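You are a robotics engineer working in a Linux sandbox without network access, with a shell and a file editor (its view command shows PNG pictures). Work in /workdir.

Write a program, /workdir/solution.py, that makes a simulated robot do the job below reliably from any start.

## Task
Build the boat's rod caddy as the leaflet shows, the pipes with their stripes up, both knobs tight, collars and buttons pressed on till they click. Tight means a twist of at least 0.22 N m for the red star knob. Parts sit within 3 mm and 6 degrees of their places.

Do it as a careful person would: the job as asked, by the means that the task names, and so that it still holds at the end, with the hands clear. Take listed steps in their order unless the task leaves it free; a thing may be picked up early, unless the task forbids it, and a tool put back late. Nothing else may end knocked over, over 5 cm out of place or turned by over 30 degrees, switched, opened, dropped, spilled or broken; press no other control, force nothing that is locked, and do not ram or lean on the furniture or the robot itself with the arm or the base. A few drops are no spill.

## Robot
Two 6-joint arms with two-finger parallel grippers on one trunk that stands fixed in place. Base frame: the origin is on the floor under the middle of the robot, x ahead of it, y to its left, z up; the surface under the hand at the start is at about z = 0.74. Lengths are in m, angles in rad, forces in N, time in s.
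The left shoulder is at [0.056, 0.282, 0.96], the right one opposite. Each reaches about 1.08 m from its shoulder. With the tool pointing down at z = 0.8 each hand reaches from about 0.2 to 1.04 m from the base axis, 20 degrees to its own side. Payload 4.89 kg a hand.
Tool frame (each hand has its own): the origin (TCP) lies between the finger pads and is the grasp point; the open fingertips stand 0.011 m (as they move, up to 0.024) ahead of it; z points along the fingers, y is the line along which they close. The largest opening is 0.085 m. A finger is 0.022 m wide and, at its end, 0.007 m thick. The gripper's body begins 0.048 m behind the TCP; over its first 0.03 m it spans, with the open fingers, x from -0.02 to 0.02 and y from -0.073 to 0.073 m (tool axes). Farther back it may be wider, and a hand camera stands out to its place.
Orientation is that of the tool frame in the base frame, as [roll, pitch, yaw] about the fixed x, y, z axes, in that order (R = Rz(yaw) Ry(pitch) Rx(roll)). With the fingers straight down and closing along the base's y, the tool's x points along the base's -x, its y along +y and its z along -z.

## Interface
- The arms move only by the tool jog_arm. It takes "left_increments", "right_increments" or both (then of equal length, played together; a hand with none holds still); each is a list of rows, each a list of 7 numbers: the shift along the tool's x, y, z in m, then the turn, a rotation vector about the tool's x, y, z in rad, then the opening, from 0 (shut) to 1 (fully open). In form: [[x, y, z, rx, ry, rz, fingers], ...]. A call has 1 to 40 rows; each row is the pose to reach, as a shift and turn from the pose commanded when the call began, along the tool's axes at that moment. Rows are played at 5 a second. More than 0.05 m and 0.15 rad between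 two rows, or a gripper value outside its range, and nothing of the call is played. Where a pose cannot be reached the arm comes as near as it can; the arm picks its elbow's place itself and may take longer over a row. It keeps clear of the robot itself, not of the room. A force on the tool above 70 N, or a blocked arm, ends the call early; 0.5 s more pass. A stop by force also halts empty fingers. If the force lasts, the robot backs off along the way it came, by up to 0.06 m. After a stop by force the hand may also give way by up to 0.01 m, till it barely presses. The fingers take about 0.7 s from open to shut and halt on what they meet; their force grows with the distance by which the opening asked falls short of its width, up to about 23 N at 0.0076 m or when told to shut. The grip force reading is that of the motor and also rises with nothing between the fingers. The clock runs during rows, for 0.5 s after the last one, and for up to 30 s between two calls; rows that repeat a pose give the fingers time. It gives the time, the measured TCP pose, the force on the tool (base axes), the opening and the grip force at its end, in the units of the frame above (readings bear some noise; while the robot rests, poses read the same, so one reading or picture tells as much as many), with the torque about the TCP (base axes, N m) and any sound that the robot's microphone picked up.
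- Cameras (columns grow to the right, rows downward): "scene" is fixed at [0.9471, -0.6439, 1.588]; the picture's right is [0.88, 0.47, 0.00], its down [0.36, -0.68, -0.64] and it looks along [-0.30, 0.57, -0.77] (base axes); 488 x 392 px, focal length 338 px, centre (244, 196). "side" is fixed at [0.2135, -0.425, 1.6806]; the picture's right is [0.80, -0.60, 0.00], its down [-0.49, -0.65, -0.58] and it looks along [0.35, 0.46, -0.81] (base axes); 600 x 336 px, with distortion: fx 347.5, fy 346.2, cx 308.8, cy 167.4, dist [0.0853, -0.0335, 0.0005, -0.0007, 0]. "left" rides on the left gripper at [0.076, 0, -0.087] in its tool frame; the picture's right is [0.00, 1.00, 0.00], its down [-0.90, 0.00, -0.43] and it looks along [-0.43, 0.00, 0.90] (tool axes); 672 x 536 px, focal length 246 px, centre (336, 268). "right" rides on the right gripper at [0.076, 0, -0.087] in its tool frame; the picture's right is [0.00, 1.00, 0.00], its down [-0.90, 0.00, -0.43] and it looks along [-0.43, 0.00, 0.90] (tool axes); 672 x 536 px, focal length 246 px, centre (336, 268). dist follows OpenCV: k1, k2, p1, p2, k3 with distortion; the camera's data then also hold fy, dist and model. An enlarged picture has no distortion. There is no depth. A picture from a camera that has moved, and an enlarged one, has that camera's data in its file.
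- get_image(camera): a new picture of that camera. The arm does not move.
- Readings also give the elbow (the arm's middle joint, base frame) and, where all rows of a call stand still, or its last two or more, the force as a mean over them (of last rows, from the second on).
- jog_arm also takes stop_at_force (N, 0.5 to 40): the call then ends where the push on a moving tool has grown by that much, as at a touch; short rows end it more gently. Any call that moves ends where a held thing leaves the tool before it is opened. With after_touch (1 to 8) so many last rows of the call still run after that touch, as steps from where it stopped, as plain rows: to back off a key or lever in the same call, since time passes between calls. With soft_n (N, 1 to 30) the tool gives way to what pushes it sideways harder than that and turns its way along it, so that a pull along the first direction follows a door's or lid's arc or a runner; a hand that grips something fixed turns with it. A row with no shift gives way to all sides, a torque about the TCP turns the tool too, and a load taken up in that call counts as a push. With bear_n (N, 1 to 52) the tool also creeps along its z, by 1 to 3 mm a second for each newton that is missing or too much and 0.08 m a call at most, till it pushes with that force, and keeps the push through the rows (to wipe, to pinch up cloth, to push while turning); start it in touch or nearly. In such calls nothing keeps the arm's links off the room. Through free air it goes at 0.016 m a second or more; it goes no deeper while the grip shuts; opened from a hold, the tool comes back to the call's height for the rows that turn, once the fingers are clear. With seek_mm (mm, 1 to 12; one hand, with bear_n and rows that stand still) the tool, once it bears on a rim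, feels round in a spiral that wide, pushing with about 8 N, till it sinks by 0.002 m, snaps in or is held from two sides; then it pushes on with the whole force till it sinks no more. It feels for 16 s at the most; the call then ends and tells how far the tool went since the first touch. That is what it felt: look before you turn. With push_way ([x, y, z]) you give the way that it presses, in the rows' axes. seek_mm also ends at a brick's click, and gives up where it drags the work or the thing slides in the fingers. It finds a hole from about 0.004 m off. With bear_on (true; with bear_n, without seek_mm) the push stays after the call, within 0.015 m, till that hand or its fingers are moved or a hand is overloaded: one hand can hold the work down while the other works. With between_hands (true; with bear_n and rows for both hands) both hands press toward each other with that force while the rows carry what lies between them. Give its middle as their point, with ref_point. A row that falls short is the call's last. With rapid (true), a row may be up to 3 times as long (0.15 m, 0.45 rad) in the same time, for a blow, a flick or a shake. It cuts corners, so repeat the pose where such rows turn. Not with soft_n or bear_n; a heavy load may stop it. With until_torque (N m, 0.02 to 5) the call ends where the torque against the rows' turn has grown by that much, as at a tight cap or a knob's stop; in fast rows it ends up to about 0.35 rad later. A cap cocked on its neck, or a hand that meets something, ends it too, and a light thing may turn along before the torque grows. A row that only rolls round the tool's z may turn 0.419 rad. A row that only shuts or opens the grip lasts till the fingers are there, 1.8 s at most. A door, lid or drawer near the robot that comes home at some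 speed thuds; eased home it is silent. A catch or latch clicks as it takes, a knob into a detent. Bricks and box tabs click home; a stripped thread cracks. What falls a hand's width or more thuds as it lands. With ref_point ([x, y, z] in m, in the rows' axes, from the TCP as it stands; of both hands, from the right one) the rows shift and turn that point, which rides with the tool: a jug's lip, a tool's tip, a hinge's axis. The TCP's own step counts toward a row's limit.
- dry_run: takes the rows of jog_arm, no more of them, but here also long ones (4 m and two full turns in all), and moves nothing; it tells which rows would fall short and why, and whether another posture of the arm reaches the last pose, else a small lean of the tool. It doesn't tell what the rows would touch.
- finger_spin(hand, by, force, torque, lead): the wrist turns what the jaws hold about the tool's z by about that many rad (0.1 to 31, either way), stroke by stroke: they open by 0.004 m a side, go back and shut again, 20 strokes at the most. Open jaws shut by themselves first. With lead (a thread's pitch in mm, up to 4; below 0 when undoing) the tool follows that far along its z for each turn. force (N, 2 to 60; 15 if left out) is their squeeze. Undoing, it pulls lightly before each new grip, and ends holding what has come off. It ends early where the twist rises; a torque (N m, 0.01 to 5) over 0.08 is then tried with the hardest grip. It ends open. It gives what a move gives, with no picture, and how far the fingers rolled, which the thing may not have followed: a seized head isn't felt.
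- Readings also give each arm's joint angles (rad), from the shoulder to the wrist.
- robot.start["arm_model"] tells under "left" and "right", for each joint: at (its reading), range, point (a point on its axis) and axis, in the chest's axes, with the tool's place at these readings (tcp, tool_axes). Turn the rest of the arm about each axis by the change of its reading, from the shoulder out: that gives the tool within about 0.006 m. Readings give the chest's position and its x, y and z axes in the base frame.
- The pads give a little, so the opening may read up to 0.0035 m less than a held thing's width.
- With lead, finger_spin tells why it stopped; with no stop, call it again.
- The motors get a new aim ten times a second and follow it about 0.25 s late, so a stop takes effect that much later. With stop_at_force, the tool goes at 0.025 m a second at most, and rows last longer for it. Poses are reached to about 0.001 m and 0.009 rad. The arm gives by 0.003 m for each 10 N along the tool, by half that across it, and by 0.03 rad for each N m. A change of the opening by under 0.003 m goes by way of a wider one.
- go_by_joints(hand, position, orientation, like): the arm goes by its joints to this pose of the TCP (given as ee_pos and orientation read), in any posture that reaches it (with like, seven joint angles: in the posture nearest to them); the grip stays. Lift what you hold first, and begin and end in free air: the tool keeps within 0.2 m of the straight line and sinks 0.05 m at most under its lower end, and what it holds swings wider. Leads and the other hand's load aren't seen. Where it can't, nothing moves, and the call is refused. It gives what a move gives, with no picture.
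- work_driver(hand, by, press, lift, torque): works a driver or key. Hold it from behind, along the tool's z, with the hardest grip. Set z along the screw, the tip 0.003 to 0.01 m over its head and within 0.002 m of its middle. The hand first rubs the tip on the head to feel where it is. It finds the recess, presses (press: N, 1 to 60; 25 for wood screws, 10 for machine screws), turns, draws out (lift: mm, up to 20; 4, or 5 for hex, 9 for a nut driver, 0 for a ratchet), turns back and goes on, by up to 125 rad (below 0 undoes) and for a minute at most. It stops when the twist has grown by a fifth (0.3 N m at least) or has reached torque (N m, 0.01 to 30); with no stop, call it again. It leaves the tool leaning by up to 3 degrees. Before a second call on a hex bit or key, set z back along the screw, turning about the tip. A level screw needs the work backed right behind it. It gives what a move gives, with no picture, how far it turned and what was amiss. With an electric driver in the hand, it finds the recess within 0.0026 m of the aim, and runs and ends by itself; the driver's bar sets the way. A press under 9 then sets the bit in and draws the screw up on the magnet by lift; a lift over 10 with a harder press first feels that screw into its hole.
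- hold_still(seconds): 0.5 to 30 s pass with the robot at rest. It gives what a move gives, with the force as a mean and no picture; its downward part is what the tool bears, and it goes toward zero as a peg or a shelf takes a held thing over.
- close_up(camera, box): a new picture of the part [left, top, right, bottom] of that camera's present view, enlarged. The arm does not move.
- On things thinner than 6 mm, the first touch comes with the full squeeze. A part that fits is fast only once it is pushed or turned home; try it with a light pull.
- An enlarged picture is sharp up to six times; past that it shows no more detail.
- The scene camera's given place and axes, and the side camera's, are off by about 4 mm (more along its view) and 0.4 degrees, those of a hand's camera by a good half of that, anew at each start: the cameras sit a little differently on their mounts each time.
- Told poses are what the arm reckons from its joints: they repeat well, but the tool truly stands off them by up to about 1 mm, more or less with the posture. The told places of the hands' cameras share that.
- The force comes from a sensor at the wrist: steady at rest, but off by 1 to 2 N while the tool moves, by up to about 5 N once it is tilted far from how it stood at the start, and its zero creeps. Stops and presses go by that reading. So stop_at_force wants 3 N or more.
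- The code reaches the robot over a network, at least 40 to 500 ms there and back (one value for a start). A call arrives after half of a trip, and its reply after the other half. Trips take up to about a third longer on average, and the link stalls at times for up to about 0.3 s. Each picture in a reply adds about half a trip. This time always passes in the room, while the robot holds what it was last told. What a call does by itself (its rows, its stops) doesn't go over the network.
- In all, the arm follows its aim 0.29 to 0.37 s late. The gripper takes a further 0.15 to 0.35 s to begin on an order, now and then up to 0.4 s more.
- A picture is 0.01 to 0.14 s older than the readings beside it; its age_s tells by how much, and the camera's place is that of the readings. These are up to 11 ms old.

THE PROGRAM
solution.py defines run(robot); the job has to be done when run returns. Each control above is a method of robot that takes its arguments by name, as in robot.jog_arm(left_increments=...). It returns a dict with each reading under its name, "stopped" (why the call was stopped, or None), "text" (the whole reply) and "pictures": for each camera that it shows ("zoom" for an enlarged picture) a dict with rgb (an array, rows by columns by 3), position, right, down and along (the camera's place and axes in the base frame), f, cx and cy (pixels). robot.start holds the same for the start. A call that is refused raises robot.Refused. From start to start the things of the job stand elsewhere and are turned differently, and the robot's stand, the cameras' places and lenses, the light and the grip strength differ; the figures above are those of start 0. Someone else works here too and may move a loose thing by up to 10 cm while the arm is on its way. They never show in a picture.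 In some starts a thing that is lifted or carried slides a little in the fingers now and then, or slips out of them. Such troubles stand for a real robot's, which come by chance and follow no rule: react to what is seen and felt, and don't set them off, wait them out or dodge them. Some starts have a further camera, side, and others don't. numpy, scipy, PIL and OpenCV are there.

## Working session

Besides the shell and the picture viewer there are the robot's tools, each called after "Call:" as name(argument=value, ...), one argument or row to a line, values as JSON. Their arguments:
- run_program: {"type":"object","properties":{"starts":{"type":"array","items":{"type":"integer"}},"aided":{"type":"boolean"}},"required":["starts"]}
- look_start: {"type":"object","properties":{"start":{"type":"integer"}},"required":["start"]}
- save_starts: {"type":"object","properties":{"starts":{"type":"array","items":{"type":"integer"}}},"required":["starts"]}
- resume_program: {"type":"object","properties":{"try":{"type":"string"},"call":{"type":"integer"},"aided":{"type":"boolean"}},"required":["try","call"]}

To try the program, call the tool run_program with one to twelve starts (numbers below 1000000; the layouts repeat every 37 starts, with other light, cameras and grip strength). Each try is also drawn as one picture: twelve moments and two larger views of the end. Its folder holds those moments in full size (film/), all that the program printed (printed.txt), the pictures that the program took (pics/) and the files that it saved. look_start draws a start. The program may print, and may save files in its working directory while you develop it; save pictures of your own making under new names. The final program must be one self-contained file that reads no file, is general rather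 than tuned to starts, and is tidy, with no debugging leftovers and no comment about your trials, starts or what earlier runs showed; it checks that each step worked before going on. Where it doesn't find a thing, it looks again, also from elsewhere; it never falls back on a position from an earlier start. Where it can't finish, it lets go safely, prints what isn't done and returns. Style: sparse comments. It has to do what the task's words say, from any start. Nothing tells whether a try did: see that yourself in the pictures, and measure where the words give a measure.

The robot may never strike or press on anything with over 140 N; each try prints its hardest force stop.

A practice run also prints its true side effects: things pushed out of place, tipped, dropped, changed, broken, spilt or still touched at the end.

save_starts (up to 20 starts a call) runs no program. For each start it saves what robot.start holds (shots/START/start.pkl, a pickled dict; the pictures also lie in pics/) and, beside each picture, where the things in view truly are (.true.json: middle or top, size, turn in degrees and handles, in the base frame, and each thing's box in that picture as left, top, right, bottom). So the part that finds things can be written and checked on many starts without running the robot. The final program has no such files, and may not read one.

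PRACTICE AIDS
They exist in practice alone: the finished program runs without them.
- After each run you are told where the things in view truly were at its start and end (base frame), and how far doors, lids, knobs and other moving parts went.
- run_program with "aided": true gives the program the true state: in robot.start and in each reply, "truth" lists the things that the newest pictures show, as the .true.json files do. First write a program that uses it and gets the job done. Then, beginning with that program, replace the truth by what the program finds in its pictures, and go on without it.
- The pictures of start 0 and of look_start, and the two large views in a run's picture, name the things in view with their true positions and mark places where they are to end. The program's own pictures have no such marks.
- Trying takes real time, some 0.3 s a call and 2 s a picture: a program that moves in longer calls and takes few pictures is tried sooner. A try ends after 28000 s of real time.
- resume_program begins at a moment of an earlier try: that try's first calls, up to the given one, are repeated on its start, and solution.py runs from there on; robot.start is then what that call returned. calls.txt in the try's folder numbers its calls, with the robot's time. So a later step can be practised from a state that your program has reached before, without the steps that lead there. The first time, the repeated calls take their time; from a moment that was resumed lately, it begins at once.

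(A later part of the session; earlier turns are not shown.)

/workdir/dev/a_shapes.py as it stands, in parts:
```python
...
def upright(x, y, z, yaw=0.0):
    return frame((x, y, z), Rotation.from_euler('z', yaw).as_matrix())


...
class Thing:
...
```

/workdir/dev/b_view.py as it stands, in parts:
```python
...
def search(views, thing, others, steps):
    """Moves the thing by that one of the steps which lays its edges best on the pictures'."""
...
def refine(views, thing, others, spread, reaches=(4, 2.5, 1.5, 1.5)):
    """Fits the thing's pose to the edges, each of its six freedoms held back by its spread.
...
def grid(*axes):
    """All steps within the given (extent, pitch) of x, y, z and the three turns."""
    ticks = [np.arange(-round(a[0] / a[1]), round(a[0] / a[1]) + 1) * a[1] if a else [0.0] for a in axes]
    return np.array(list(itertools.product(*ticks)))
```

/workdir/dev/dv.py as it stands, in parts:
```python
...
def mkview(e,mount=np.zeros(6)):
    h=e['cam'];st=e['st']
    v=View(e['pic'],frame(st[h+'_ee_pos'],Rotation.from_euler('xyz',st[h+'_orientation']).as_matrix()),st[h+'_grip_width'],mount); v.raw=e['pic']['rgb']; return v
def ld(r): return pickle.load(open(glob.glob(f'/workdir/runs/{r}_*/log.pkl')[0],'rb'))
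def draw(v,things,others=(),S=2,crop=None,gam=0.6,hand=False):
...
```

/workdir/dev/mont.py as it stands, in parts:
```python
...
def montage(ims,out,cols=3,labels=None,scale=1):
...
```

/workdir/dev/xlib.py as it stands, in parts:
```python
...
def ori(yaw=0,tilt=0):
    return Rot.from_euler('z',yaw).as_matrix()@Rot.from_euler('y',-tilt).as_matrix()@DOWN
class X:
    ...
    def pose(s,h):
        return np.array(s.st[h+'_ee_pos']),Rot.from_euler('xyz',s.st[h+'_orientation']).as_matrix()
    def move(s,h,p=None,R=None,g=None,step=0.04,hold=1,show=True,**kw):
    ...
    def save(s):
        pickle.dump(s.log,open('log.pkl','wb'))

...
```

```bash
cd /workdir; cat dev/b_view.py; cat dev/dv.py; cat dev/xlib.py; cat dev/mont.py
```

```text
# ---------------------------------------------------------------- pictures

def hidden(eye, points, shape, pose, margin):
    """Which points the shape, grown by the margin, hides from the eye."""
    inverse = np.linalg.inv(pose)
    eye = apply(inverse, eye)
    rays = apply(inverse, points) - eye
    covered = np.zeros(len(points), bool)
    for planes in shape.planes:
        gap = margin - planes[:, :3] @ eye - planes[:, 3]
        rate = rays @ planes[:, :3].T
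        t = gap / np.where(abs(rate) < 1e-9, 1e-9, rate)
        enter = np.where(rate < -1e-9, t, 0).max(1)
        leave = np.where(rate < -1e-9, 1, t).min(1)
        covered |= np.maximum(enter, 0) < np.minimum(leave, 1)
    return covered


class View:
    """A hand camera's picture with the pose and opening of that hand."""

    def __init__(self, picture, tool, opening, mount=np.zeros(6)):
        self.rgb = cv2.GaussianBlur(picture['rgb'].astype(np.float32), (0, 0), 0.8)
        self.size = np.array(self.rgb.shape[1::-1])
        self.root = np.sqrt(self.rgb + 4)
        axes = Rotation.from_matrix(np.array([picture[k] for k in ('right', 'down', 'along')]).T)
        self.told = frame(picture['position'], axes.as_matrix())
        self.f, self.centre = picture['f'], np.array([picture['cx'], picture['cy']]) - 0.5
        self.tool, self.hand = tool, hand_shape(round(opening / MM))
        self.remount(mount)

    def remount(self, mount):
        self.camera = nudged(self.told, mount)
        self.eye = self.camera[:3, 3]

    def project(self, points):
        local = (points - self.eye) @ self.camera[:3, :3]
        return local[..., :2] / np.maximum(local[..., 2:], 1e-3) * self.f + self.centre

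    def inside(self, pixels, border=2):
        return np.all((pixels > border) & (pixels < self.size - 1 - border), -1)

    def sample(self, image, pixels):
        flat = pixels.reshape(-1, pixels.shape[-2], 2).astype(np.float32)
        values = cv2.remap(image, flat, None, cv2.INTER_LINEAR, borderMode=cv2.BORDER_REPLICATE)
        return values.reshape(pixels.shape[:-1] + image.shape[2:])

    def sees(self, points, others):
        seen = self.inside(self.project(points), 6) & ~hidden(self.eye, points, self.hand, self.tool, MM)
        for other in others:
            if seen.any():
                seen[seen] = ~hidden(self.eye, points[seen], other.shape, other.pose, MM)
        return seen

    def edges(self, thing, others):
        """Points on the thing's visible edges, in its own frame, and the edges' normals in the picture."""
        shape, loops = thing.shape, list(thing.shape.lines)
        for solid in shape.outlined:
            pixels = self.project(apply(thing.pose, solid)).astype(np.float32)
            loops.append(solid[cv2.convexHull(pixels, returnPoints=False)[:, 0]])
        a, b = np.vstack(loops), np.vstack([np.roll(loop, -1, 0) for loop in loops])
        run = self.project(apply(thing.pose, b)) - self.project(apply(thing.pose, a))
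        length = np.maximum(np.linalg.norm(run, axis=1), 1e-6)
        count = np.clip(length // 6, 1, 100).astype(int)
        edge = np.repeat(np.arange(len(a)), count)
        along = np.concatenate([(np.arange(n) + 0.5) / n for n in count])
        local = a[edge] + (b - a)[edge] * along[:, None]
        normals = (run[:, ::-1] * [1, -1] / length[:, None])[edge]
        points = apply(thing.pose, local)
        seen = self.sees(points, others) & ~hidden(self.eye, points, shape, thing.pose, -0.15 * MM)
        return local[seen], normals[seen]

    def contrast(self, pixels, normals):
        step = self.sample(self.root, pixels + normals) - self.sample(self.root, pixels - normals)
        return np.linalg.norm(step, axis=-1)

    def nearest_edges(self, pixels, normals, reach):
        """How far along each normal the best edge lies, and whether there is one."""
        t = np.arange(-reach - 0.5, reach + 0.6, 0.5)
        strength = self.contrast(pixels[:, None] + normals[:, None] * t[:, None], normals[:, None])
        left, middle, right = strength[:, :-2], strength[:, 1:-1], strength[:, 2:]
        peaks = np.where((middle >= left) & (middle >= right), middle, 0)
        best = np.argmax(np.sqrt(peaks) * np.exp(-0.5 * (t[1:-1] / reach) ** 2), 1)
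        pick = np.arange(len(pixels)), best
        bend = np.minimum(left[pick] - 2 * middle[pick] + right[pick], -1e-6)
        offset = t[1:-1][best] + 0.25 * (left[pick] - right[pick]) / bend
        return offset, peaks[pick] > EDGE_CONTRAST


EDGE_CONTRAST = 0.4


def match_edges(view, thing, others, reach):
    """Edge points of the thing with the picture's lines they belong on."""
    local, normals = view.edges(thing, others)
    if len(local) == 0:
        return local, normals, np.zeros(0), 0
    pixels = view.project(apply(thing.pose, local))
    offset, found = view.nearest_edges(pixels, normals, reach)
    level = (pixels * normals).sum(1) + offset
    return local[found], normals[found], level[found], len(local)


def misfit(view, pose, match):
    local, normals, level, _ = match
    return (view.project(apply(pose, local)) * normals).sum(1) - level


def search(views, thing, others, steps):
    """Moves the thing by that one of the steps which lays its edges best on the pictures'."""
    turns = Rotation.from_rotvec(steps[:, 3:]).as_matrix()
    score = np.zeros(len(steps))
    for view in views:
        local, normals = view.edges(thing, others)
        every = len(local) // 150 + 1
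        local, normals = local[::every], normals[::every]
        if len(local):
            points = apply(thing.pose, np.einsum('sij,nj->sni', turns, local) + steps[:, None, :3])
            contrast = view.contrast(view.project(points), 1.5 * normals)
            score += every * np.sqrt(np.minimum(contrast, 3)).sum(1)
    thing.pose = nudged(thing.pose, steps[np.argmax(score)])


def refine(views, thing, others, spread, reaches=(4, 2.5, 1.5, 1.5)):
    """Fits the thing's pose to the edges, each of its six freedoms held back by its spread.
    Returns the share of its visible edge points that match, and their number."""
    start, spread = thing.pose, np.asarray(spread, float)
    free, x = np.diag(spread)[spread > 0], np.zeros(np.count_nonzero(spread))
    for reach in reaches:
        matches = [match_edges(view, thing, others, reach) for view in views]

        def residuals(x):
            pose = nudged(start, x @ free)
            errors = np.concatenate([misfit(v, pose, m) for v, m in zip(views, matches)])
            soft = reach / 3
            return np.r_[np.sign(errors) * soft * np.sqrt(np.log1p((errors / soft) ** 2)), x]

        x = least_squares(residuals, x, max_nfev=8).x
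        thing.pose = nudged(start, x @ free)
    good = sum(np.sum(abs(misfit(v, thing.pose, m)) < 1.0) for v, m in zip(views, matches))
    return good / max(1, sum(m[3] for m in matches)), good


def grid(*axes):
    """All steps within the given (extent, pitch) of x, y, z and the three turns."""
    ticks = [np.arange(-round(a[0] / a[1]), round(a[0] / a[1]) + 1) * a[1] if a else [0.0] for a in axes]
    return np.array(list(itertools.product(*ticks)))
import sys,pickle,os,numpy as np,cv2
sys.path.insert(0,'/workdir/dev')
from mont import montage
import glob
exec(''.join(open(f).read() for f in sorted(glob.glob('/workdir/dev/[a-h]_*.py'))))
np.set_printoptions(precision=2,suppress=True,linewidth=170)
def mkview(e,mount=np.zeros(6)):
    h=e['cam'];st=e['st']
    v=View(e['pic'],frame(st[h+'_ee_pos'],Rotation.from_euler('xyz',st[h+'_orientation']).as_matrix()),st[h+'_grip_width'],mount); v.raw=e['pic']['rgb']; return v
def ld(r): return pickle.load(open(glob.glob(f'/workdir/runs/{r}_*/log.pkl')[0],'rb'))
def draw(v,things,others=(),S=2,crop=None,gam=0.6,hand=False):
    im=cv2.resize((255*(v.raw/255.)**gam).astype(np.uint8),None,fx=S,fy=S,interpolation=cv2.INTER_CUBIC)
    for t in things:
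        loc,n=v.edges(t,[o for o in list(others)+list(things) if o is not t])
        for p in (v.project(apply(t.pose,loc))+0.5)*S-0.5: cv2.circle(im,tuple(int(round(a)) for a in p),1,(255,0,255) if t.kind!='base' else (0,255,255),-1)
    if hand is not False:
        for s in v.hand.solids:
            px=((v.project(apply(v.tool if hand is True else hand,s))+0.5)*S).astype(np.int32); cv2.polylines(im,[cv2.convexHull(px)],True,(0,255,0),1)
    if crop:
        t=things[0]; c=((v.project(apply(t.pose,np.array([0,0,t.shape.height*0.6])))+0.5)*S).astype(int); c=np.clip(c,crop,np.array(im.shape[1::-1])-crop)
        im=im[c[1]-crop:c[1]+crop,c[0]-crop:c[0]+crop]
    return im
import numpy as np, time, pickle
from scipy.spatial.transform import Rotation as Rot
DOWN=np.diag([-1.,1,-1])
def ori(yaw=0,tilt=0):
    return Rot.from_euler('z',yaw).as_matrix()@Rot.from_euler('y',-tilt).as_matrix()@DOWN
class X:
    def __init__(s,robot):
        s.r=robot; s.st=robot.start; s.g={'left':1,'right':1}; s.log=[]; s.cmd={h:s.pose(h) for h in('left','right')}
    def pose(s,h):
        return np.array(s.st[h+'_ee_pos']),Rot.from_euler('xyz',s.st[h+'_orientation']).as_matrix()
    def move(s,h,p=None,R=None,g=None,step=0.04,hold=1,show=True,**kw):
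        p0,R0=s.cmd[h]
        if p is None:p=p0
        if R is None:R=R0
        if g is not None:s.g[h]=g
        d=R0.T@(np.array(p)-p0); w=Rot.from_matrix(R0.T@R).as_rotvec()
        n=int(max(np.linalg.norm(d)/step,np.linalg.norm(w)/0.13))+1
        rows=[[*(d*k/n),*(w*k/n),s.g[h]] for k in range(1,n+1)]
        rows+=[rows[-1]]*hold
        t=time.time()
        s.st=s.r.jog_arm(**{h+'_increments':[[float(x) for x in r] for r in rows]},**kw)
        s.cmd[h]=(np.array(p,float),R) if not(s.st['stopped'] or 'bear_n' in kw or 'soft_n' in kw) else s.pose(h)
        if show: s.show(h,p,R,time.time()-t)
    def show(s,h,p=None,R=None,dt=0):
        p1,R1=s.pose(h)
        e='' if p is None else f'err {np.round((p1-p)*1e3,1)} {np.round(Rot.from_matrix(R1@R.T).as_rotvec()*1e3,1)}'
        extra=[l for l in s.st['text'].split('\n') if not l.startswith(('left','right','chest','t:'))]
        print(f"#{s.n()} {h[0]} {p1} {e} F={s.st[h+'_wrist_force']} M={s.st[h+'_moment']} w={s.st[h+'_grip_width']} gf={s.st[h+'_grasp_force']} {[e[:150] for e in extra]} ")
    def pic(s,h,box=None,tag=''):
        t=time.time()
        r=s.r.get_image(camera=h) if box is None else s.r.close_up(camera=h,box=box)
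        p=list(r['pictures'].values())[0]
        s.log.append(dict(tag=tag,cam=h,pic=p,st={k:v for k,v in s.st.items() if k not in('pictures','text')}))
        print('pic',len(s.log)-1,tag)
        return p
    def fix(s,h):
        p,R=s.cmd[h]; p1,R1=s.pose(h)
        if np.linalg.norm(p-p1)>0.0012 or np.linalg.norm(Rot.from_matrix(R@R1.T).as_rotvec())>0.004:
            s.cmd[h]=(p1,R1); s.move(h,p,R,show=False)
    def n(s): return s.r._n
    def save(s):
        pickle.dump(s.log,open('log.pkl','wb'))

def tip(w): return 0.011+np.sqrt(0.0575**2-(w/2-0.0055)**2)-0.044
def B(x,y): return np.array([0.7203+x+0.0008*y,0.0425+y-0.0008*x])
BOX=[168,120,504,388]
def pick(x,h,xy,ztip,w,yaw=0,tag='',lift=0.93,tilt=0):
    R=ori(yaw,tilt); z=ztip+tip(w); g=min(1,(w+0.02)/0.085)
    x.move(h,[*xy,max(lift,z+0.06)],R,g=g,show=False)
    x.fix(h); x.move(h,[*xy,z+0.05],R,show=False); x.pic(h,BOX,tag+' above')
    x.move(h,[*xy,z],R,show=False)
    x.move(h,g=0,hold=2); x.pic(h,BOX,tag+' shut')
    off=x.pose(h)[0]-[*xy,0.74]
    x.move(h,[*xy,lift],R,step=0.02)
    return off
import sys,pickle,numpy as np
from PIL import Image,ImageDraw
def montage(ims,out,cols=3,labels=None,scale=1):
    ims=[Image.fromarray(i) if isinstance(i,np.ndarray) else i for i in ims]
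    if scale!=1: ims=[i.resize((int(i.width*scale),int(i.height*scale)),Image.LANCZOS) for i in ims]
    w=max(i.width for i in ims);h=max(i.height for i in ims)
    W=Image.new('RGB',(w*min(cols,len(ims)),h*((len(ims)+cols-1)//cols)))
    for k,i in enumerate(ims):
        W.paste(i,(w*(k%cols),h*(k//cols)))
        if labels: ImageDraw.Draw(W).text((w*(k%cols)+4,h*(k//cols)+4),str(labels[k]),fill=(255,255,0))
    W.save(out)
if __name__=='__main__':
    L=pickle.load(open(sys.argv[1]+'/log.pkl','rb'))
    idx=[int(a) for a in sys.argv[2].split(',')]
    montage([L[i]['pic']['rgb'] for i in idx],'pics/m.png',int(sys.argv[3]) if len(sys.argv)>3 else 3,[f"{i} {L[i]['tag']}" for i in idx],float(sys.argv[4]) if len(sys.argv)>4 else 1)
```

View /workdir/start0/pics/000_scene.png

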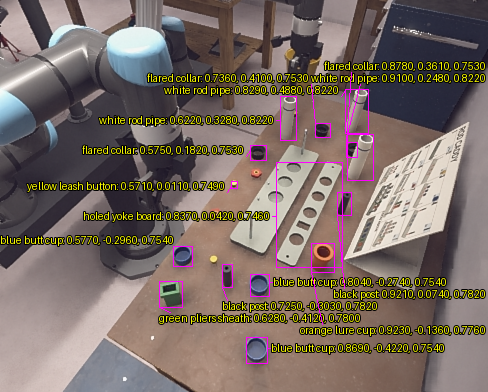

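```bash
cd /workdir; ls runs; python3 dev/mont.py runs/007_start0 0,1,2,3,6,7,8,9,10,11,12,13 4 0.6; cp pics/m.png pics/m1.png; python3 dev/mont.py runs/012_start0 0,1,2,3,4,5,8,9,10,11,12,13,14,15,16 4 0.6; cp pics/m.png pics/m2.png
```

```text
002_start0
003_start0
004_start0
005_start0
006_start0
007_start0
008_start0
009_start0
010_start0
011_start0
012_start0
```

View /workdir/pics/m1.png

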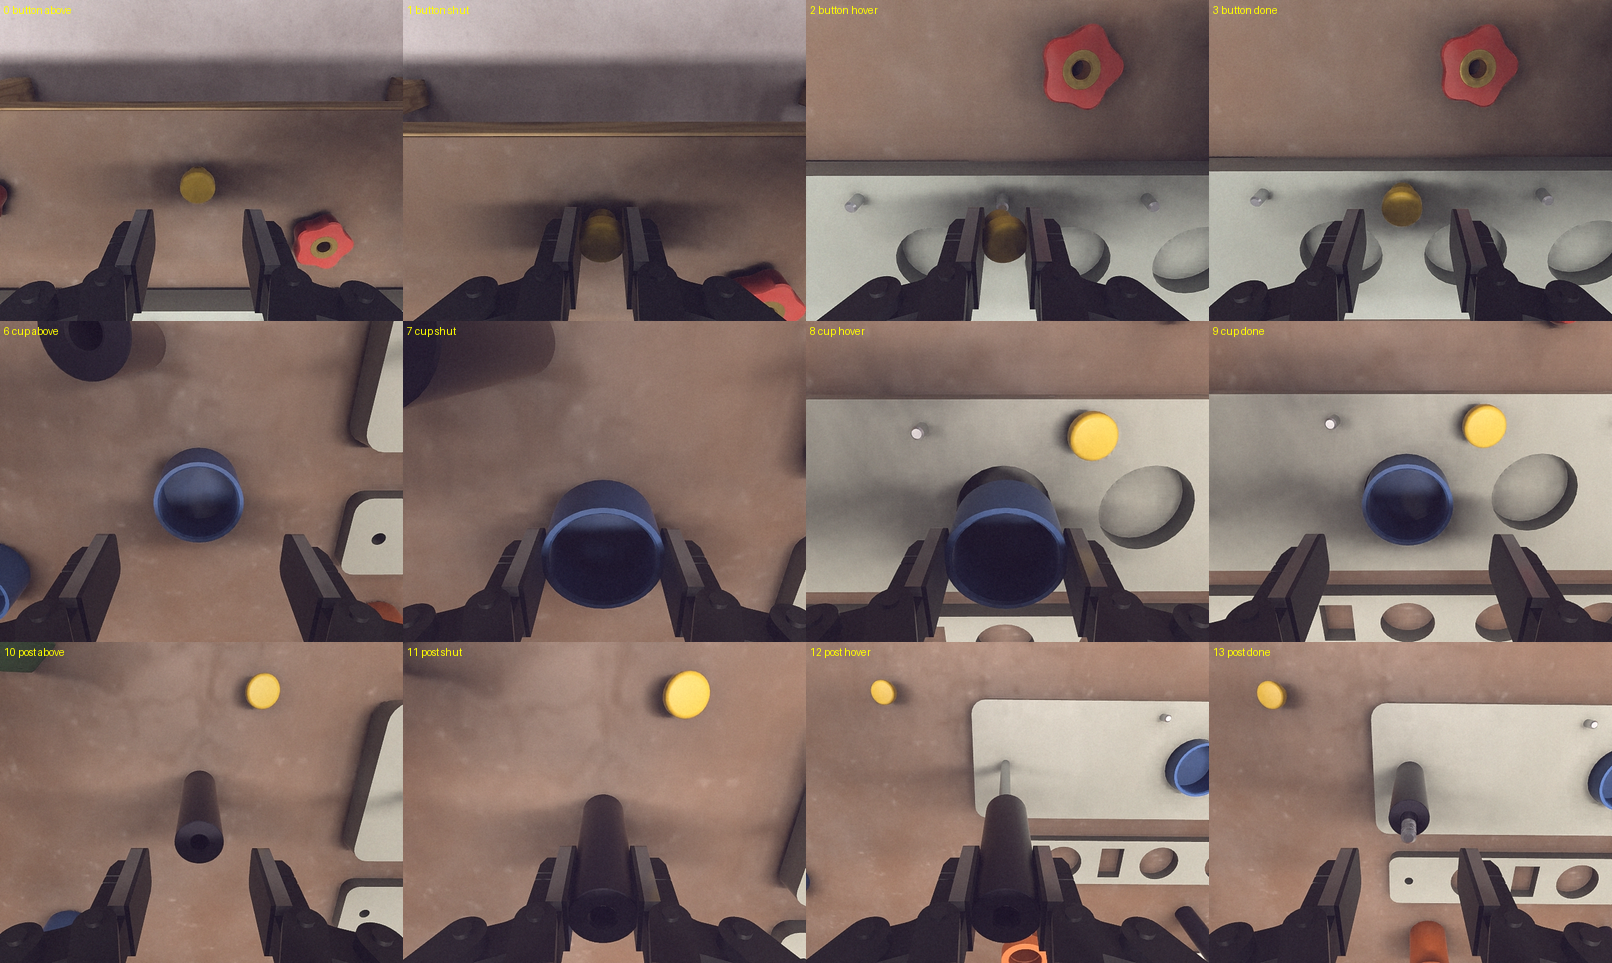

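View /workdir/pics/m2.png

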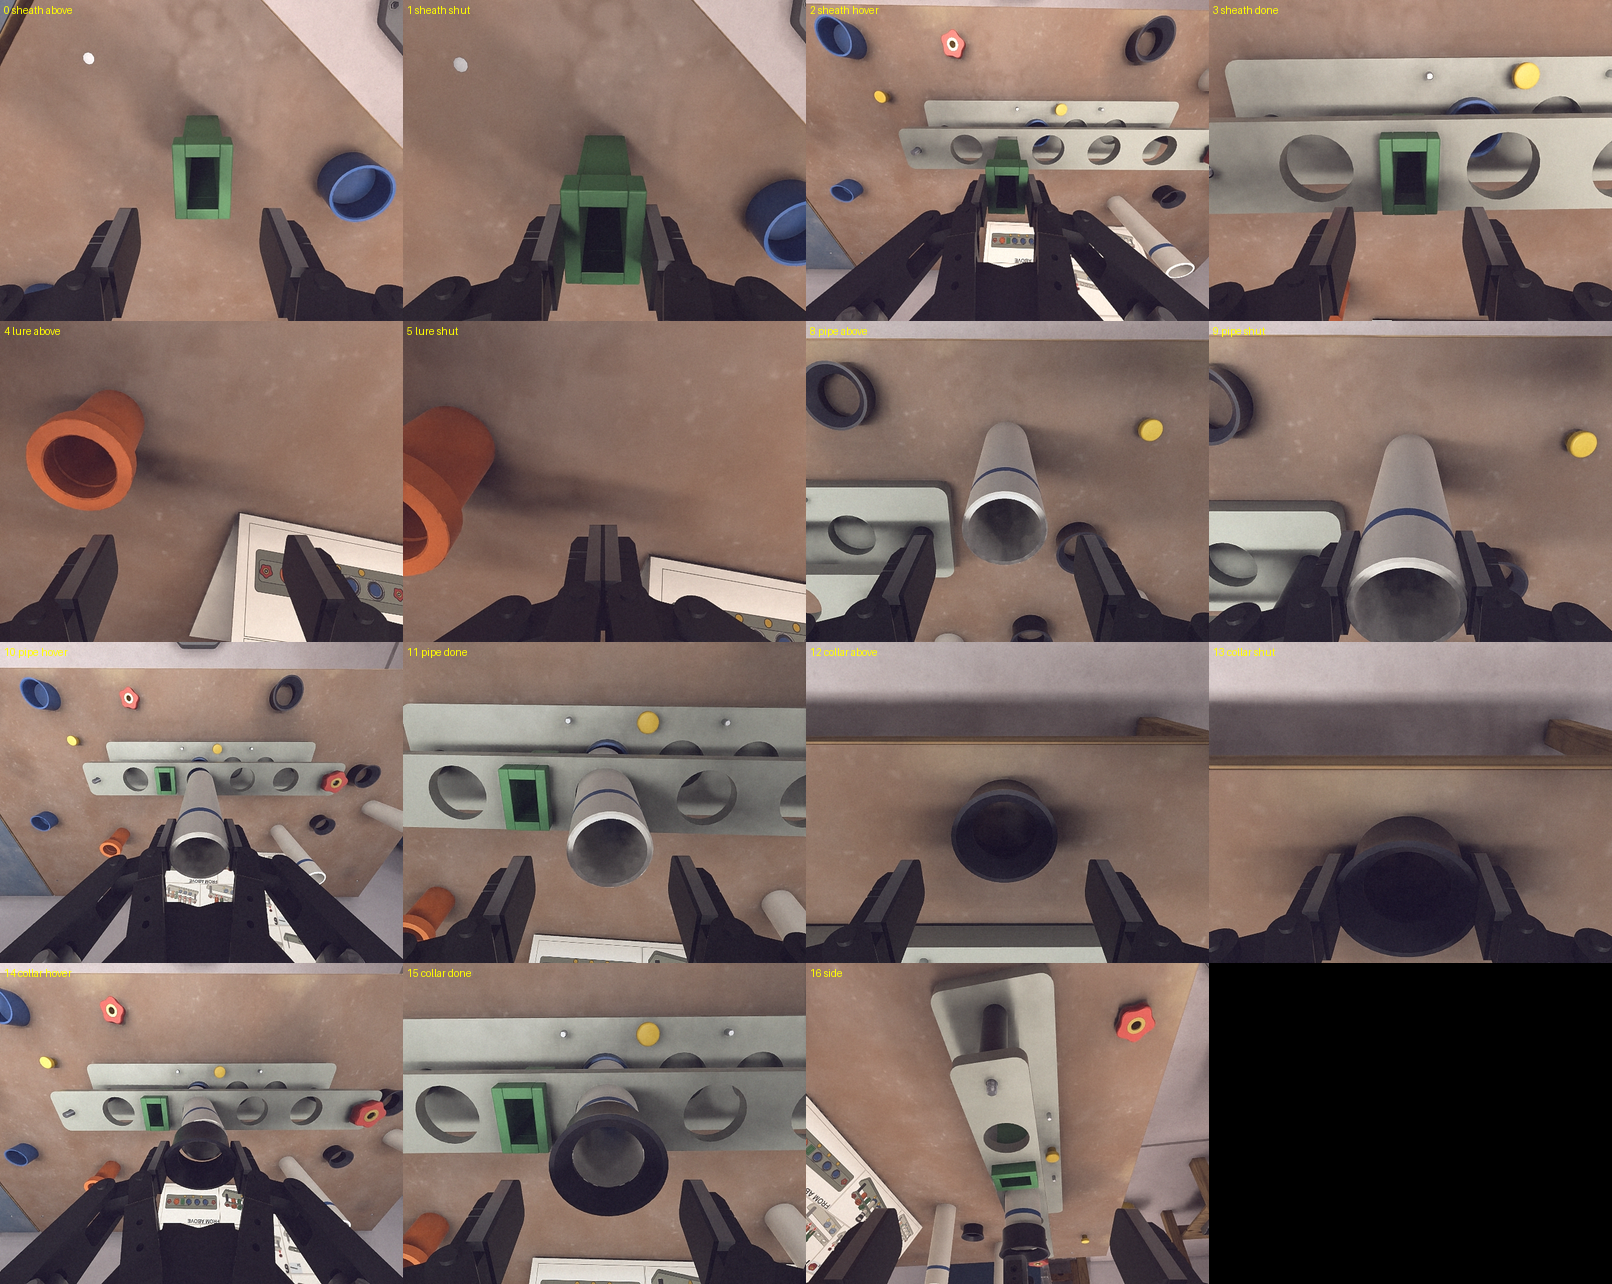

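```bash
cd /workdir; python3 - <<'E'
import json,glob,collections
S=collections.defaultdict(set)
for f in glob.glob('shots/*/pics/*.true.json')+glob.glob('shots/*/*.true.json'):
    d=json.load(open(f))
    for t in (d if isinstance(d,list) else d.get('things',d)):
        S[t['name']].add(tuple(t['size']))
for k,v in S.items(): print(k,len(v),sorted(v)[:4])
print(json.dumps(d)[:1500])
E
cat > dev/t.py <<'E'
exec(open('dev/dv.py').read())
for r in ['005','007','008','009','010','011','012']:
    L=ld(r)
    for i,e in enumerate(L):
        h=e['cam']
        if h in('left','right'): print(r,i,e['tag'],h,np.array(e['st'][h+'_ee_pos'])*1000,e['st'][h+'_orientation'],e['st'][h+'_grip_width'],round(e['pic']['f']))
E
python3 dev/t.py
```

```text
blue butt cup 1 [(0.048, 0.048, 0.028)]
white rod pipe 1 [(0.041, 0.041, 0.165)]
black post 1 [(0.023, 0.024, 0.085)]
holed yoke board 1 [(0.44, 0.058, 0.012)]
green pliers sheath 1 [(0.032, 0.046, 0.08)]
orange lure cup 1 [(0.05, 0.05, 0.073)]
flared collar 1 [(0.054, 0.054, 0.027)]
yellow leash button 1 [(0.02, 0.02, 0.018)]
{"time_s": 0.0, "things": [{"name": "blue butt cup", "centre": [0.871, -0.198, 0.754], "size": [0.048, 0.048, 0.028], "yaw": 101.0, "tilt": 0, "foot_top_z": [0.74, 0.768], "box": [103, 369, 137, 391]}, {"name": "white rod pipe", "centre": [0.697, 0.404, 0.822], "size": [0.041, 0.041, 0.165], "yaw": -1.0, "tilt": 0, "foot_top_z": [0.74, 0.905], "box": [397, 302, 442, 395]}, {"name": "blue butt cup", "centre": [0.792, -0.319, 0.754], "size": [0.048, 0.048, 0.028], "yaw": 105.0, "tilt": 0, "foot_top_z": [0.74, 0.768], "box": [25, 341, 67, 369]}, {"name": "white rod pipe", "centre": [0.686, 0.478, 0.822], "size": [0.041, 0.041, 0.165], "yaw": 130.0, "tilt": 0, "foot_top_z": [0.74, 0.905], "box": [437, 297, 516, 375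]}, {"name": "blue butt cup", "centre": [0.678, -0.324, 0.754], "size": [0.048, 0.048, 0.028], "yaw": 6.0, "tilt": 0, "foot_top_z": [0.74, 0.768], "box": [0, 292, 36, 323]}, {"name": "white rod pipe", "centre": [0.763, 0.423, 0.822], "size": [0.041, 0.041, 0.165], "yaw": 55.0, "tilt": 0, "foot_top_z": [0.74, 0.905], "box": [402, 334, 459, 426]}, {"name": "black post", "centre": [0.628, 0.028, 0.782], "size": [0.023, 0.024, 0.085], "yaw": -175.0, "tilt": 0, "foot_top_z": [0.74, 0.825], "box": [167, 273, 210, 312]}, {"name": "black post", "centre": [0.611, -0.116, 0.782], "size": [0.023, 0.024, 0.085], "yaw": -26.0, "tilt": 0, "foot_top_z": [0.74, 0.825], "box": [64, 265, 127, 303]}, {"name": "holed yoke board", "centre": [0.878, 0.216, 0.746], "size": [0.44, 0.058, 0.012
005 0 0 left [ 770.    50.2 1000.5] [-3.141, 0.0, 3.14] 0.0852 246
005 1 1.5 left [ 770.3   49.2 1000.6] [3.14, 0.0, -1.639] 0.0852 246
005 2 2.8 left [770.9  52.7 999.8] [3.131, -0.004, -0.389] 0.0852 246
005 3 1.4 left [769.6  49.3 999.8] [3.138, 0.002, -1.74] 0.0852 246
005 4 0 left [769.7  50.5 999.8] [-3.14, 0.002, -3.142] 0.0852 246
005 5 -1.5 left [770.   49.8 999.4] [3.14, 0.0, 1.642] 0.0852 246
005 6 0 left [769.8  49.4 930.8] [3.14, 0.0, 3.142] 0.0852 246
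005 7 y0.2 left [800.2 200.8 920.3] [3.141, 0.0, -3.14] 0.0852 493
005 8 y0.08 left [799.5  79.3 919.6] [3.14, 0.0, 3.142] 0.0852 493
005 9 y-0.1 left [798.7 -99.2 919.4] [-3.138, 0.005, 3.142] 0.0852 493
007 0 button above left [570.8  11.4 817.6] [-3.141, 0.0, 3.141] 0.04 493
007 1 button shut left [571.4  11.3 767.6] [-3.141, 0.0, 3.141] 0.0196 493
007 2 button hover left [677.7  55.1 809.1] [-3.141, 0.0, 3.141] 0.0196 493
007 3 button done left [677.5  57.  815.4] [-3.142, 0.005, 3.14] 0.038 493
007 4 gripper right [ 600.5 -119.4 1120.7] [-3.14, 1.101, -1.565] 0.0852 246
007 5 gripper right [ 600.5 -119.7 1120.7] [-3.14, 1.101, -1.567] 0.0852 246
007 6 cup above right [ 804.4 -273.1  827.6] [3.14, 0.002, 3.138] 0.068 493
007 7 cup shut right [ 803.8 -273.4  777.9] [3.14, 0.002, 3.138] 0.0492 493
007 8 cup hover right [720.4  17.9 814.9] [3.14, 0.002, 3.138] 0.0492 493
007 9 cup done right [720.4  18.2 834.9] [3.14, 0.002, 3.138] 0.0684 493
007 10 post above right [ 726.3 -302.3  864. ] [3.14, -0.003, -3.136] 0.0432 493
007 11 post shut right [ 726.6 -302.2  814.5] [3.14, -0.003, -3.136] 0.0236 493
007 12 post hover right [ 721.  -156.5  949.7] [-3.136, 0.0, -3.136] 0.0236 493
007 13 post done right [ 720.5 -157.7  916.4] [-3.138, -0.002, -3.136] 0.0424 493
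008 0 post above left [921.2  74.2 864.3] [-3.137, 0.298, 2.845] 0.0432 493
008 1 post shut left [920.5  74.1 813.8] [-3.136, 0.297, 2.842] 0.0232 493
008 2 post hover left [720.6 242.5 954. ] [3.14, 0.304, 2.84] 0.0232 493
008 3 yoke above left [837.3  55.2 813.9] [3.14, 0.002, 3.14] 0.058 493
008 4 yoke shut left [837.3  55.5 763.8] [3.14, 0.002, 3.14] 0.0372 493
008 5 yoke held left [836.9  54.9 909.7] [3.14, 0.002, 3.14] 0.0 246
008 6 yoke hover left [720.4  54.4 901.2] [3.14, 0.004, 3.14] 0.0 246
008 7 yoke hover right [ 699.6 -249.4  960.4] [3.142, -0.007, -1.941] 0.0848 493
008 8 yoke down right [ 699.6 -249.6  960.5] [3.141, -0.005, -1.942] 0.0848 493
008 9 yoke down left [720.3  54.4 869.6] [3.14, 0.002, 3.14] 0.0 246
009 0 web 0.003 left [837.6  54.1 767.3] [-3.14, 0.002, -3.141] 0.0372 246
009 1 web 0.008 left [837.5  54.1 772.6] [-3.14, 0.002, -3.141] 0.0372 246
009 2 web 0.02 left [837.5  54.3 785.3] [-3.14, 0.002, -3.141] 0.0372 246
009 3 wide 0.008 left [837.7  45.4 768.9] [3.136, -0.002, 1.565] 0.058 246
009 4 wide 0.02 left [837.7  45.3 780.4] [3.136, -0.002, 1.565] 0.058 246
009 5 wide left [836.9  45.  909.8] [3.136, -0.002, 1.565] 0.058 246
010 0 web 0.01 left [837.4  54.7 910.2] [-3.14, 0.0, -3.142] 0.0372 246
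010 1 web 0.02 left [837.4  54.4 910.6] [-3.14, 0.0, -3.142] 0.0372 246
010 2 web 0.03 left [837.5  54.2 910.5] [-3.14, 0.0, -3.142] 0.0372 246
010 3 web 0.045 left [837.2  54.3 910.8] [-3.14, 0.0, -3.142] 0.0372 246
011 0 yoke hover left [720.5  53.9 900.7] [-3.14, 0.002, 3.141] 0.0372 246
011 1 yoke hover right [ 700.3 -250.   959.8] [3.14, -0.005, -1.942] 0.0852 660
011 2 yoke down right [ 700.5 -250.1  959.6] [3.14, -0.005, -1.944] 0.0852 660
011 3 yoke down left [719.7  54.1 951.9] [-3.14, 0.0, -3.14] 0.06 246
011 4 knob above left [614.1  91.6 814.3] [-3.14, 0.0, -3.14] 0.056 493
011 5 knob shut left [613.9  91.6 764.2] [-3.14, 0.0, -3.14] 0.0352 493
011 6 knob hover left [720.9 242.3 904.1] [-3.14, 0.002, -3.14] 0.0352 493
011 7 knob on left [721.1 242.2 894.6] [-3.14, 0.002, -3.14] 0.0352 493
011 8 knob spun left [716.7 241.5 894.8] [3.134, -0.01, 0.52] 0.0524 493
011 9 knob spun left [716.6 242.  893.5] [3.126, 0.002, 0.524] 0.0524 493
011 10 knob spun left [717.1 242.2 892. ] [-3.131, 0.01, 2.946] 0.0524 493
012 0 sheath above right [ 628.8 -412.6  880.1] [-3.138, 0.002, -2.444] 0.052 493
012 1 sheath shut right [ 629.  -412.5  830. ] [-3.137, 0.002, -2.444] 0.032 493
012 2 sheath hover right [718.2 -37.5 959.6] [-3.14, 0.003, -3.133] 0.032 246
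012 3 sheath done right [721.5 -41.2 933.8] [3.131, -0.019, 3.133] 0.0472 493
012 4 lure above right [ 923.3 -135.9  871.4] [3.139, 0.148, -2.941] 0.07 493
012 5 lure shut right [ 922.9 -136.1  821.4] [3.139, 0.148, -2.941] 0.0 493
012 6 lure hover right [718.7 -92.2 949.8] [-3.138, 0.15, -1.744] 0.0 246
012 7 lure done right [719.4 -92.8 918.9] [-3.134, 0.149, -1.744] 0.0612 493
012 8 pipe above left [621.8 327.9 940.4] [-3.14, 0.0, -3.138] 0.0616 493
012 9 pipe shut left [621.9 327.5 890.8] [-3.14, 0.0, -3.138] 0.042 493
012 10 pipe hover left [ 718.6   17.7 1019.7] [-3.14, 0.0, -3.138] 0.042 246
012 11 pipe done left [715.2  17.4 975.9] [-3.107, -0.005, -3.129] 0.0596 493
012 12 collar above left [575.6 182.6 815.3] [3.142, 0.002, -3.14] 0.0704 493
012 13 collar shut left [575.6 182.1 765.8] [3.14, 0.002, -3.14] 0.0536 493
012 14 collar hover left [719.3  17.6 963.7] [3.138, 0.007, 3.142] 0.0536 246
012 15 collar done left [720.5  11.9 963.8] [3.141, 0.014, 3.137] 0.0684 493
012 16 side right [ 699.6 -199.2  999.8] [3.14, 0.502, -1.74] 0.0852 493
```

```bash
cd /workdir; cat > dev/t.py <<'E'
exec(open('dev/dv.py').read())
ML=np.array([1.12,-0.70,-1.24,0.29,0,2.38])*1e-3
items=[('007',0,'button',(.571,.011,.74),0),('007',1,'button',(.571,.011,.74),0),('007',6,'cup',(.804,-.274,.74),0),('007',7,'cup',(.804,-.274,.74),0),
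('007',10,'post',(.726,-.3025,.74),0),('008',0,'post',(.921,.074,.74),0),('011',4,'knob',(.614,.0915,.74),0),('007',2,'knob',(.614,.0915,.74),0),
('012',0,'sheath',(.629,-.4125,.74),0.7),('012',4,'lure',(.88,-.208,.74),0),('012',8,'pipe',(.622,.328,.74),0),('012',12,'collar',(.575,.182,.74),0)]
ims=[];lab=[]
for r,i,k,p,yaw in items:
    e=ld(r)[i]; v=mkview(e,ML if e['cam']=='left' else np.zeros(6))
    t=Thing(k,upright(*p,yaw))
    search([v],t,[],grid((.03,.002),(.03,.002),0,0,0,0) if k=='lure' else grid((.004,.001),(.004,.001),0,0,0,(0.6,0.1) if k=='knob' else 0))
    q=refine([v],t,[],[.003,.003,0,0,0,0.1 if k in('knob','sheath') else 0])
    print(k,t.pose[:3,3]*1e3,q)
    ims.append(draw(v,[t],S=2,crop=220)); lab.append(k)
montage(ims,'pics/m.png',4,lab)
E
python3 dev/t.py
```

```text
button [571.8   11.31 740.  ] (np.float64(0.9272727272727272), np.int64(51))
button [571.72  12.12 740.  ] (np.float64(0.9183673469387755), np.int64(45))
cup [ 803.09 -274.09  740.  ] (np.float64(0.5074626865671642), np.int64(68))
cup [ 806.59 -274.06  740.  ] (np.float64(0.419811320754717), np.int64(89))
post [ 724.92 -303.37  740.  ] (np.float64(0.4866666666666667), np.int64(73))
post [920.7   74.87 740.  ] (np.float64(0.8154761904761905), np.int64(137))
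knob [614.91  90.23 740.  ] (np.float64(0.4661016949152542), np.int64(55))
knob [614.77  91.75 740.  ] (np.float64(0.4140625), np.int64(53))
sheath [ 628.31 -413.03  740.  ] (np.float64(0.5609756097560976), np.int64(115))
lure [ 905.61 -197.23  740.  ] (np.float64(0.21296296296296297), np.int64(46))
pipe [621.95 328.44 740.  ] (np.float64(0.5987654320987654), np.int64(97))
collar [577.23 183.18 740.  ] (np.float64(0.3112244897959184), np.int64(61))
```

View /workdir/pics/m.png

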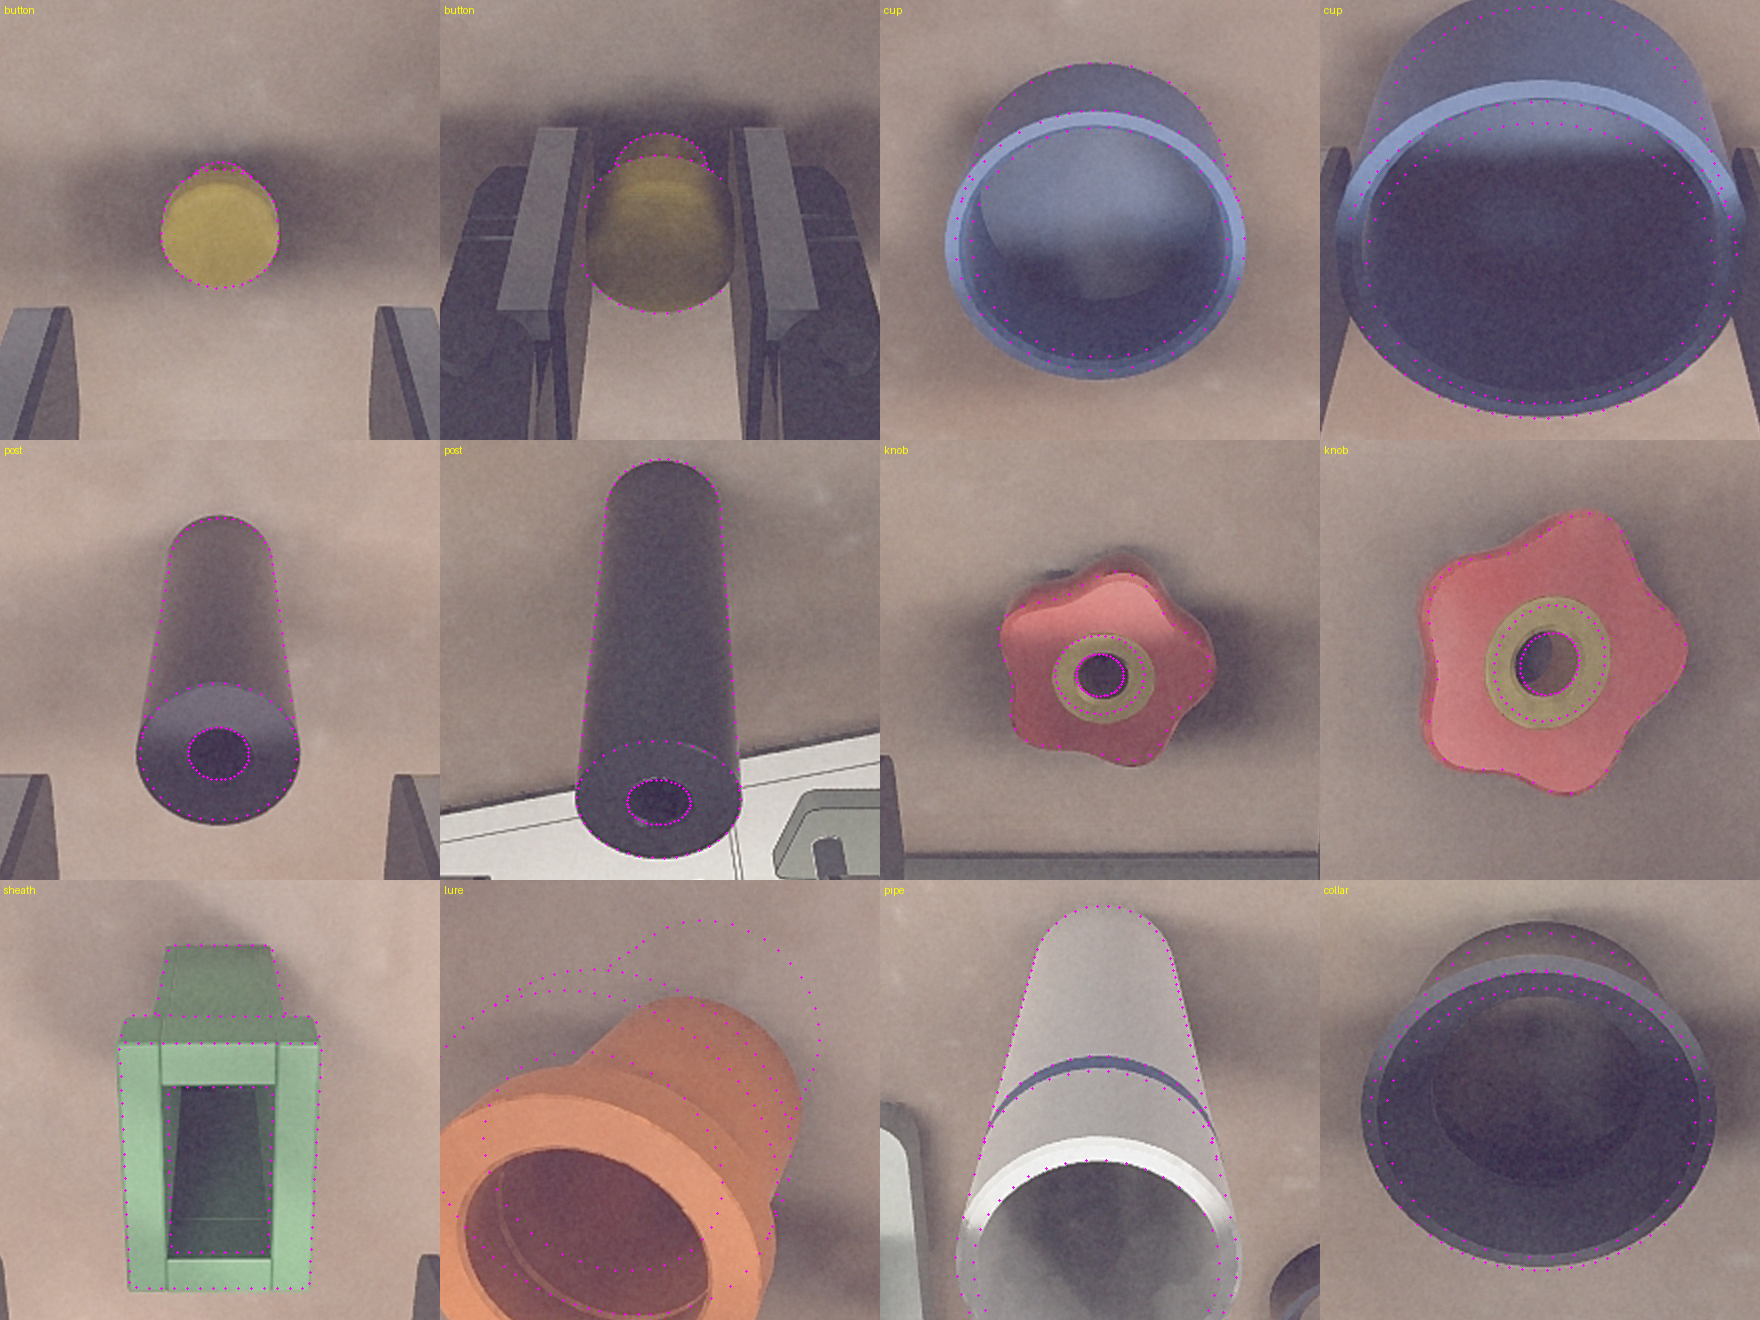

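```bash
cd /workdir; cat > dev/e8.py <<'E'

def run(robot):
    x=X(robot)
    parts=[('right','button',(.659,-.265),.009),('right','cup',(.804,-.274),.014),('right','post',(.725,-.303),.042),('right','knob',(.5823,-.1231),.007),('right','sheath',(.628,-.412),.04),('right','lure',(.923,-.136),.036),
           ('left','pipe',(.622,.328),.082),('left','collar',(.736,.410),.013),('left','base',(.7203,.2425),.07),('left','pin',(.677,.055),.03)]
    last=None
    for h,k,xy,zc in parts:
        if h!=last and last: x.move(last,[0.55,-0.45,1.15],ori(),show=False)
        last=h
        s=1 if h=='right' else -1
        for yaw,tilt in((0.8*s,0.6),(0,-0.25),(-0.1*s,0.55)):
            R=ori(yaw,tilt); d=R@np.array([-0.43,0,0.9]); dist=0.42 if tilt>0 else 0.33
            cam=np.array([*xy,0.74+zc])-dist*d; p=cam-R@np.array([0.076,0,-0.087])
            x.move(h,p,R,show=False)
            x.move(h,x.cmd[h][0],R,show=False)
            pic=x.r.get_image(camera=h)['pictures'][h] if False else None
            P,Rr=x.pose(h); c=P+Rr@np.array([0.076,0,-0.087]); v=Rr.T@(np.array([*xy,0.74+zc])-c)
            u=336+246*v[1]/(v@[-0.43,0,0.9]); w=268+246*(v@[-0.9,0,-0.43])/(v@[-0.43,0,0.9])
            hw=56 if k not in('pipe',) else 84
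            x.pic(h,[int(u-hw),int(w-hw*0.8),int(u+hw),int(w+hw*0.8)],k)
    x.save()
E
cat dev/xlib.py dev/e8.py > solution.py
```

```text
(no output)
```

Call:
run_program(
  starts=[0],
)

```text
start 0: the program ran to its end; ended at 132 s after 91 calls; force stops 0; side effects: none; picture: runs/013_start0/film.png
truly, at the start (base frame, m): blue butt cup middle [0.577, -0.296, 0.754], turned 98.0 degrees; white rod pipe middle [0.622, 0.328, 0.822], turned 57.0 degrees; blue butt cup middle [0.869, -0.422, 0.754], turned 109.0 degrees; white rod pipe middle [0.829, 0.488, 0.822], turned -104.0 degrees; blue butt cup middle [0.804, -0.274, 0.754], turned -9.0 degrees; white rod pipe middle [0.91, 0.248, 0.822], turned 105.0 degrees; black post middle [0.921, 0.074, 0.782], turned 5.0 degrees; black post middle [0.725, -0.303, 0.782], turned -154.0 degrees; holed yoke board middle [0.837, 0.042, 0.746], turned -90.0 degrees; green pliers sheath middle [0.628, -0.412, 0.78], turned -50.0 degrees; orange lure cup middle [0.923, -0.136, 0.776], turned 74.0 degrees; flared collar middle [0.575, 0.182, 0.753], turned -59.0 degrees; yellow leash button middle [0.605, 0.461, 0.749], turned -142.0 degrees; flared collar middle [0.736, 0.41, 0.753], turned 59.0 degrees; yellow leash button middle [0.571, 0.011, 0.749], turned 60.0 degrees; flared collar middle [0.878, 0.361, 0.753], turned 73.0 degrees
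truly, at the end (base frame, m): blue butt cup middle [0.577, -0.296, 0.754], turned 98.0 degrees; white rod pipe middle [0.622, 0.328, 0.822], turned 57.0 degrees; blue butt cup middle [0.869, -0.422, 0.754], turned 109.0 degrees; white rod pipe middle [0.829, 0.488, 0.822], turned -104.0 degrees; blue butt cup middle [0.804, -0.274, 0.754], turned -9.0 degrees; white rod pipe middle [0.91, 0.248, 0.822], turned 105.0 degrees; black post middle [0.921, 0.074, 0.782], turned 5.0 degrees; black post middle [0.725, -0.303, 0.782], turned -154.0 degrees; holed yoke board middle [0.837, 0.042, 0.746], turned -90.0 degrees; green pliers sheath middle [0.628, -0.412, 0.78], turned -50.0 degrees; orange lure cup middle [0.923, -0.136, 0.776], turned 74.0 degrees; flared collar middle [0.575, 0.182, 0.753], turned -59.0 degrees; yellow leash button middle [0.605, 0.461, 0.749], turned -142.0 degrees; flared collar middle [0.736, 0.41, 0.753], turned 59.0 degrees; yellow leash button middle [0.571, 0.011, 0.749], turned 60.0 degrees; flared collar middle [0.878, 0.361, 0.753], turned 73.0 degrees
pic 0 button
pic 1 button
pic 2 button
pic 3 cup
pic 4 cup
pic 5 cup
pic 6 post
pic 7 post
pic 8 post
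pic 9 knob
pic 10 knob
pic 11 knob
pic 12 sheath
pic 13 sheath
pic 14 sheath
pic 15 lure
pic 16 lure
pic 17 lure
pic 18 pipe
pic 19 pipe
pic 20 pipe
pic 21 collar
pic 22 collar
pic 23 collar
pic 24 base
pic 25 base
pic 26 base
pic 27 pin
pic 28 pin
pic 29 pin
```

```bash
cd /workdir; python3 dev/mont.py runs/013_start0 0,3,6,9,12,15,18,21,24,27,10,22 4 0.7
```

```text
(no output)
```

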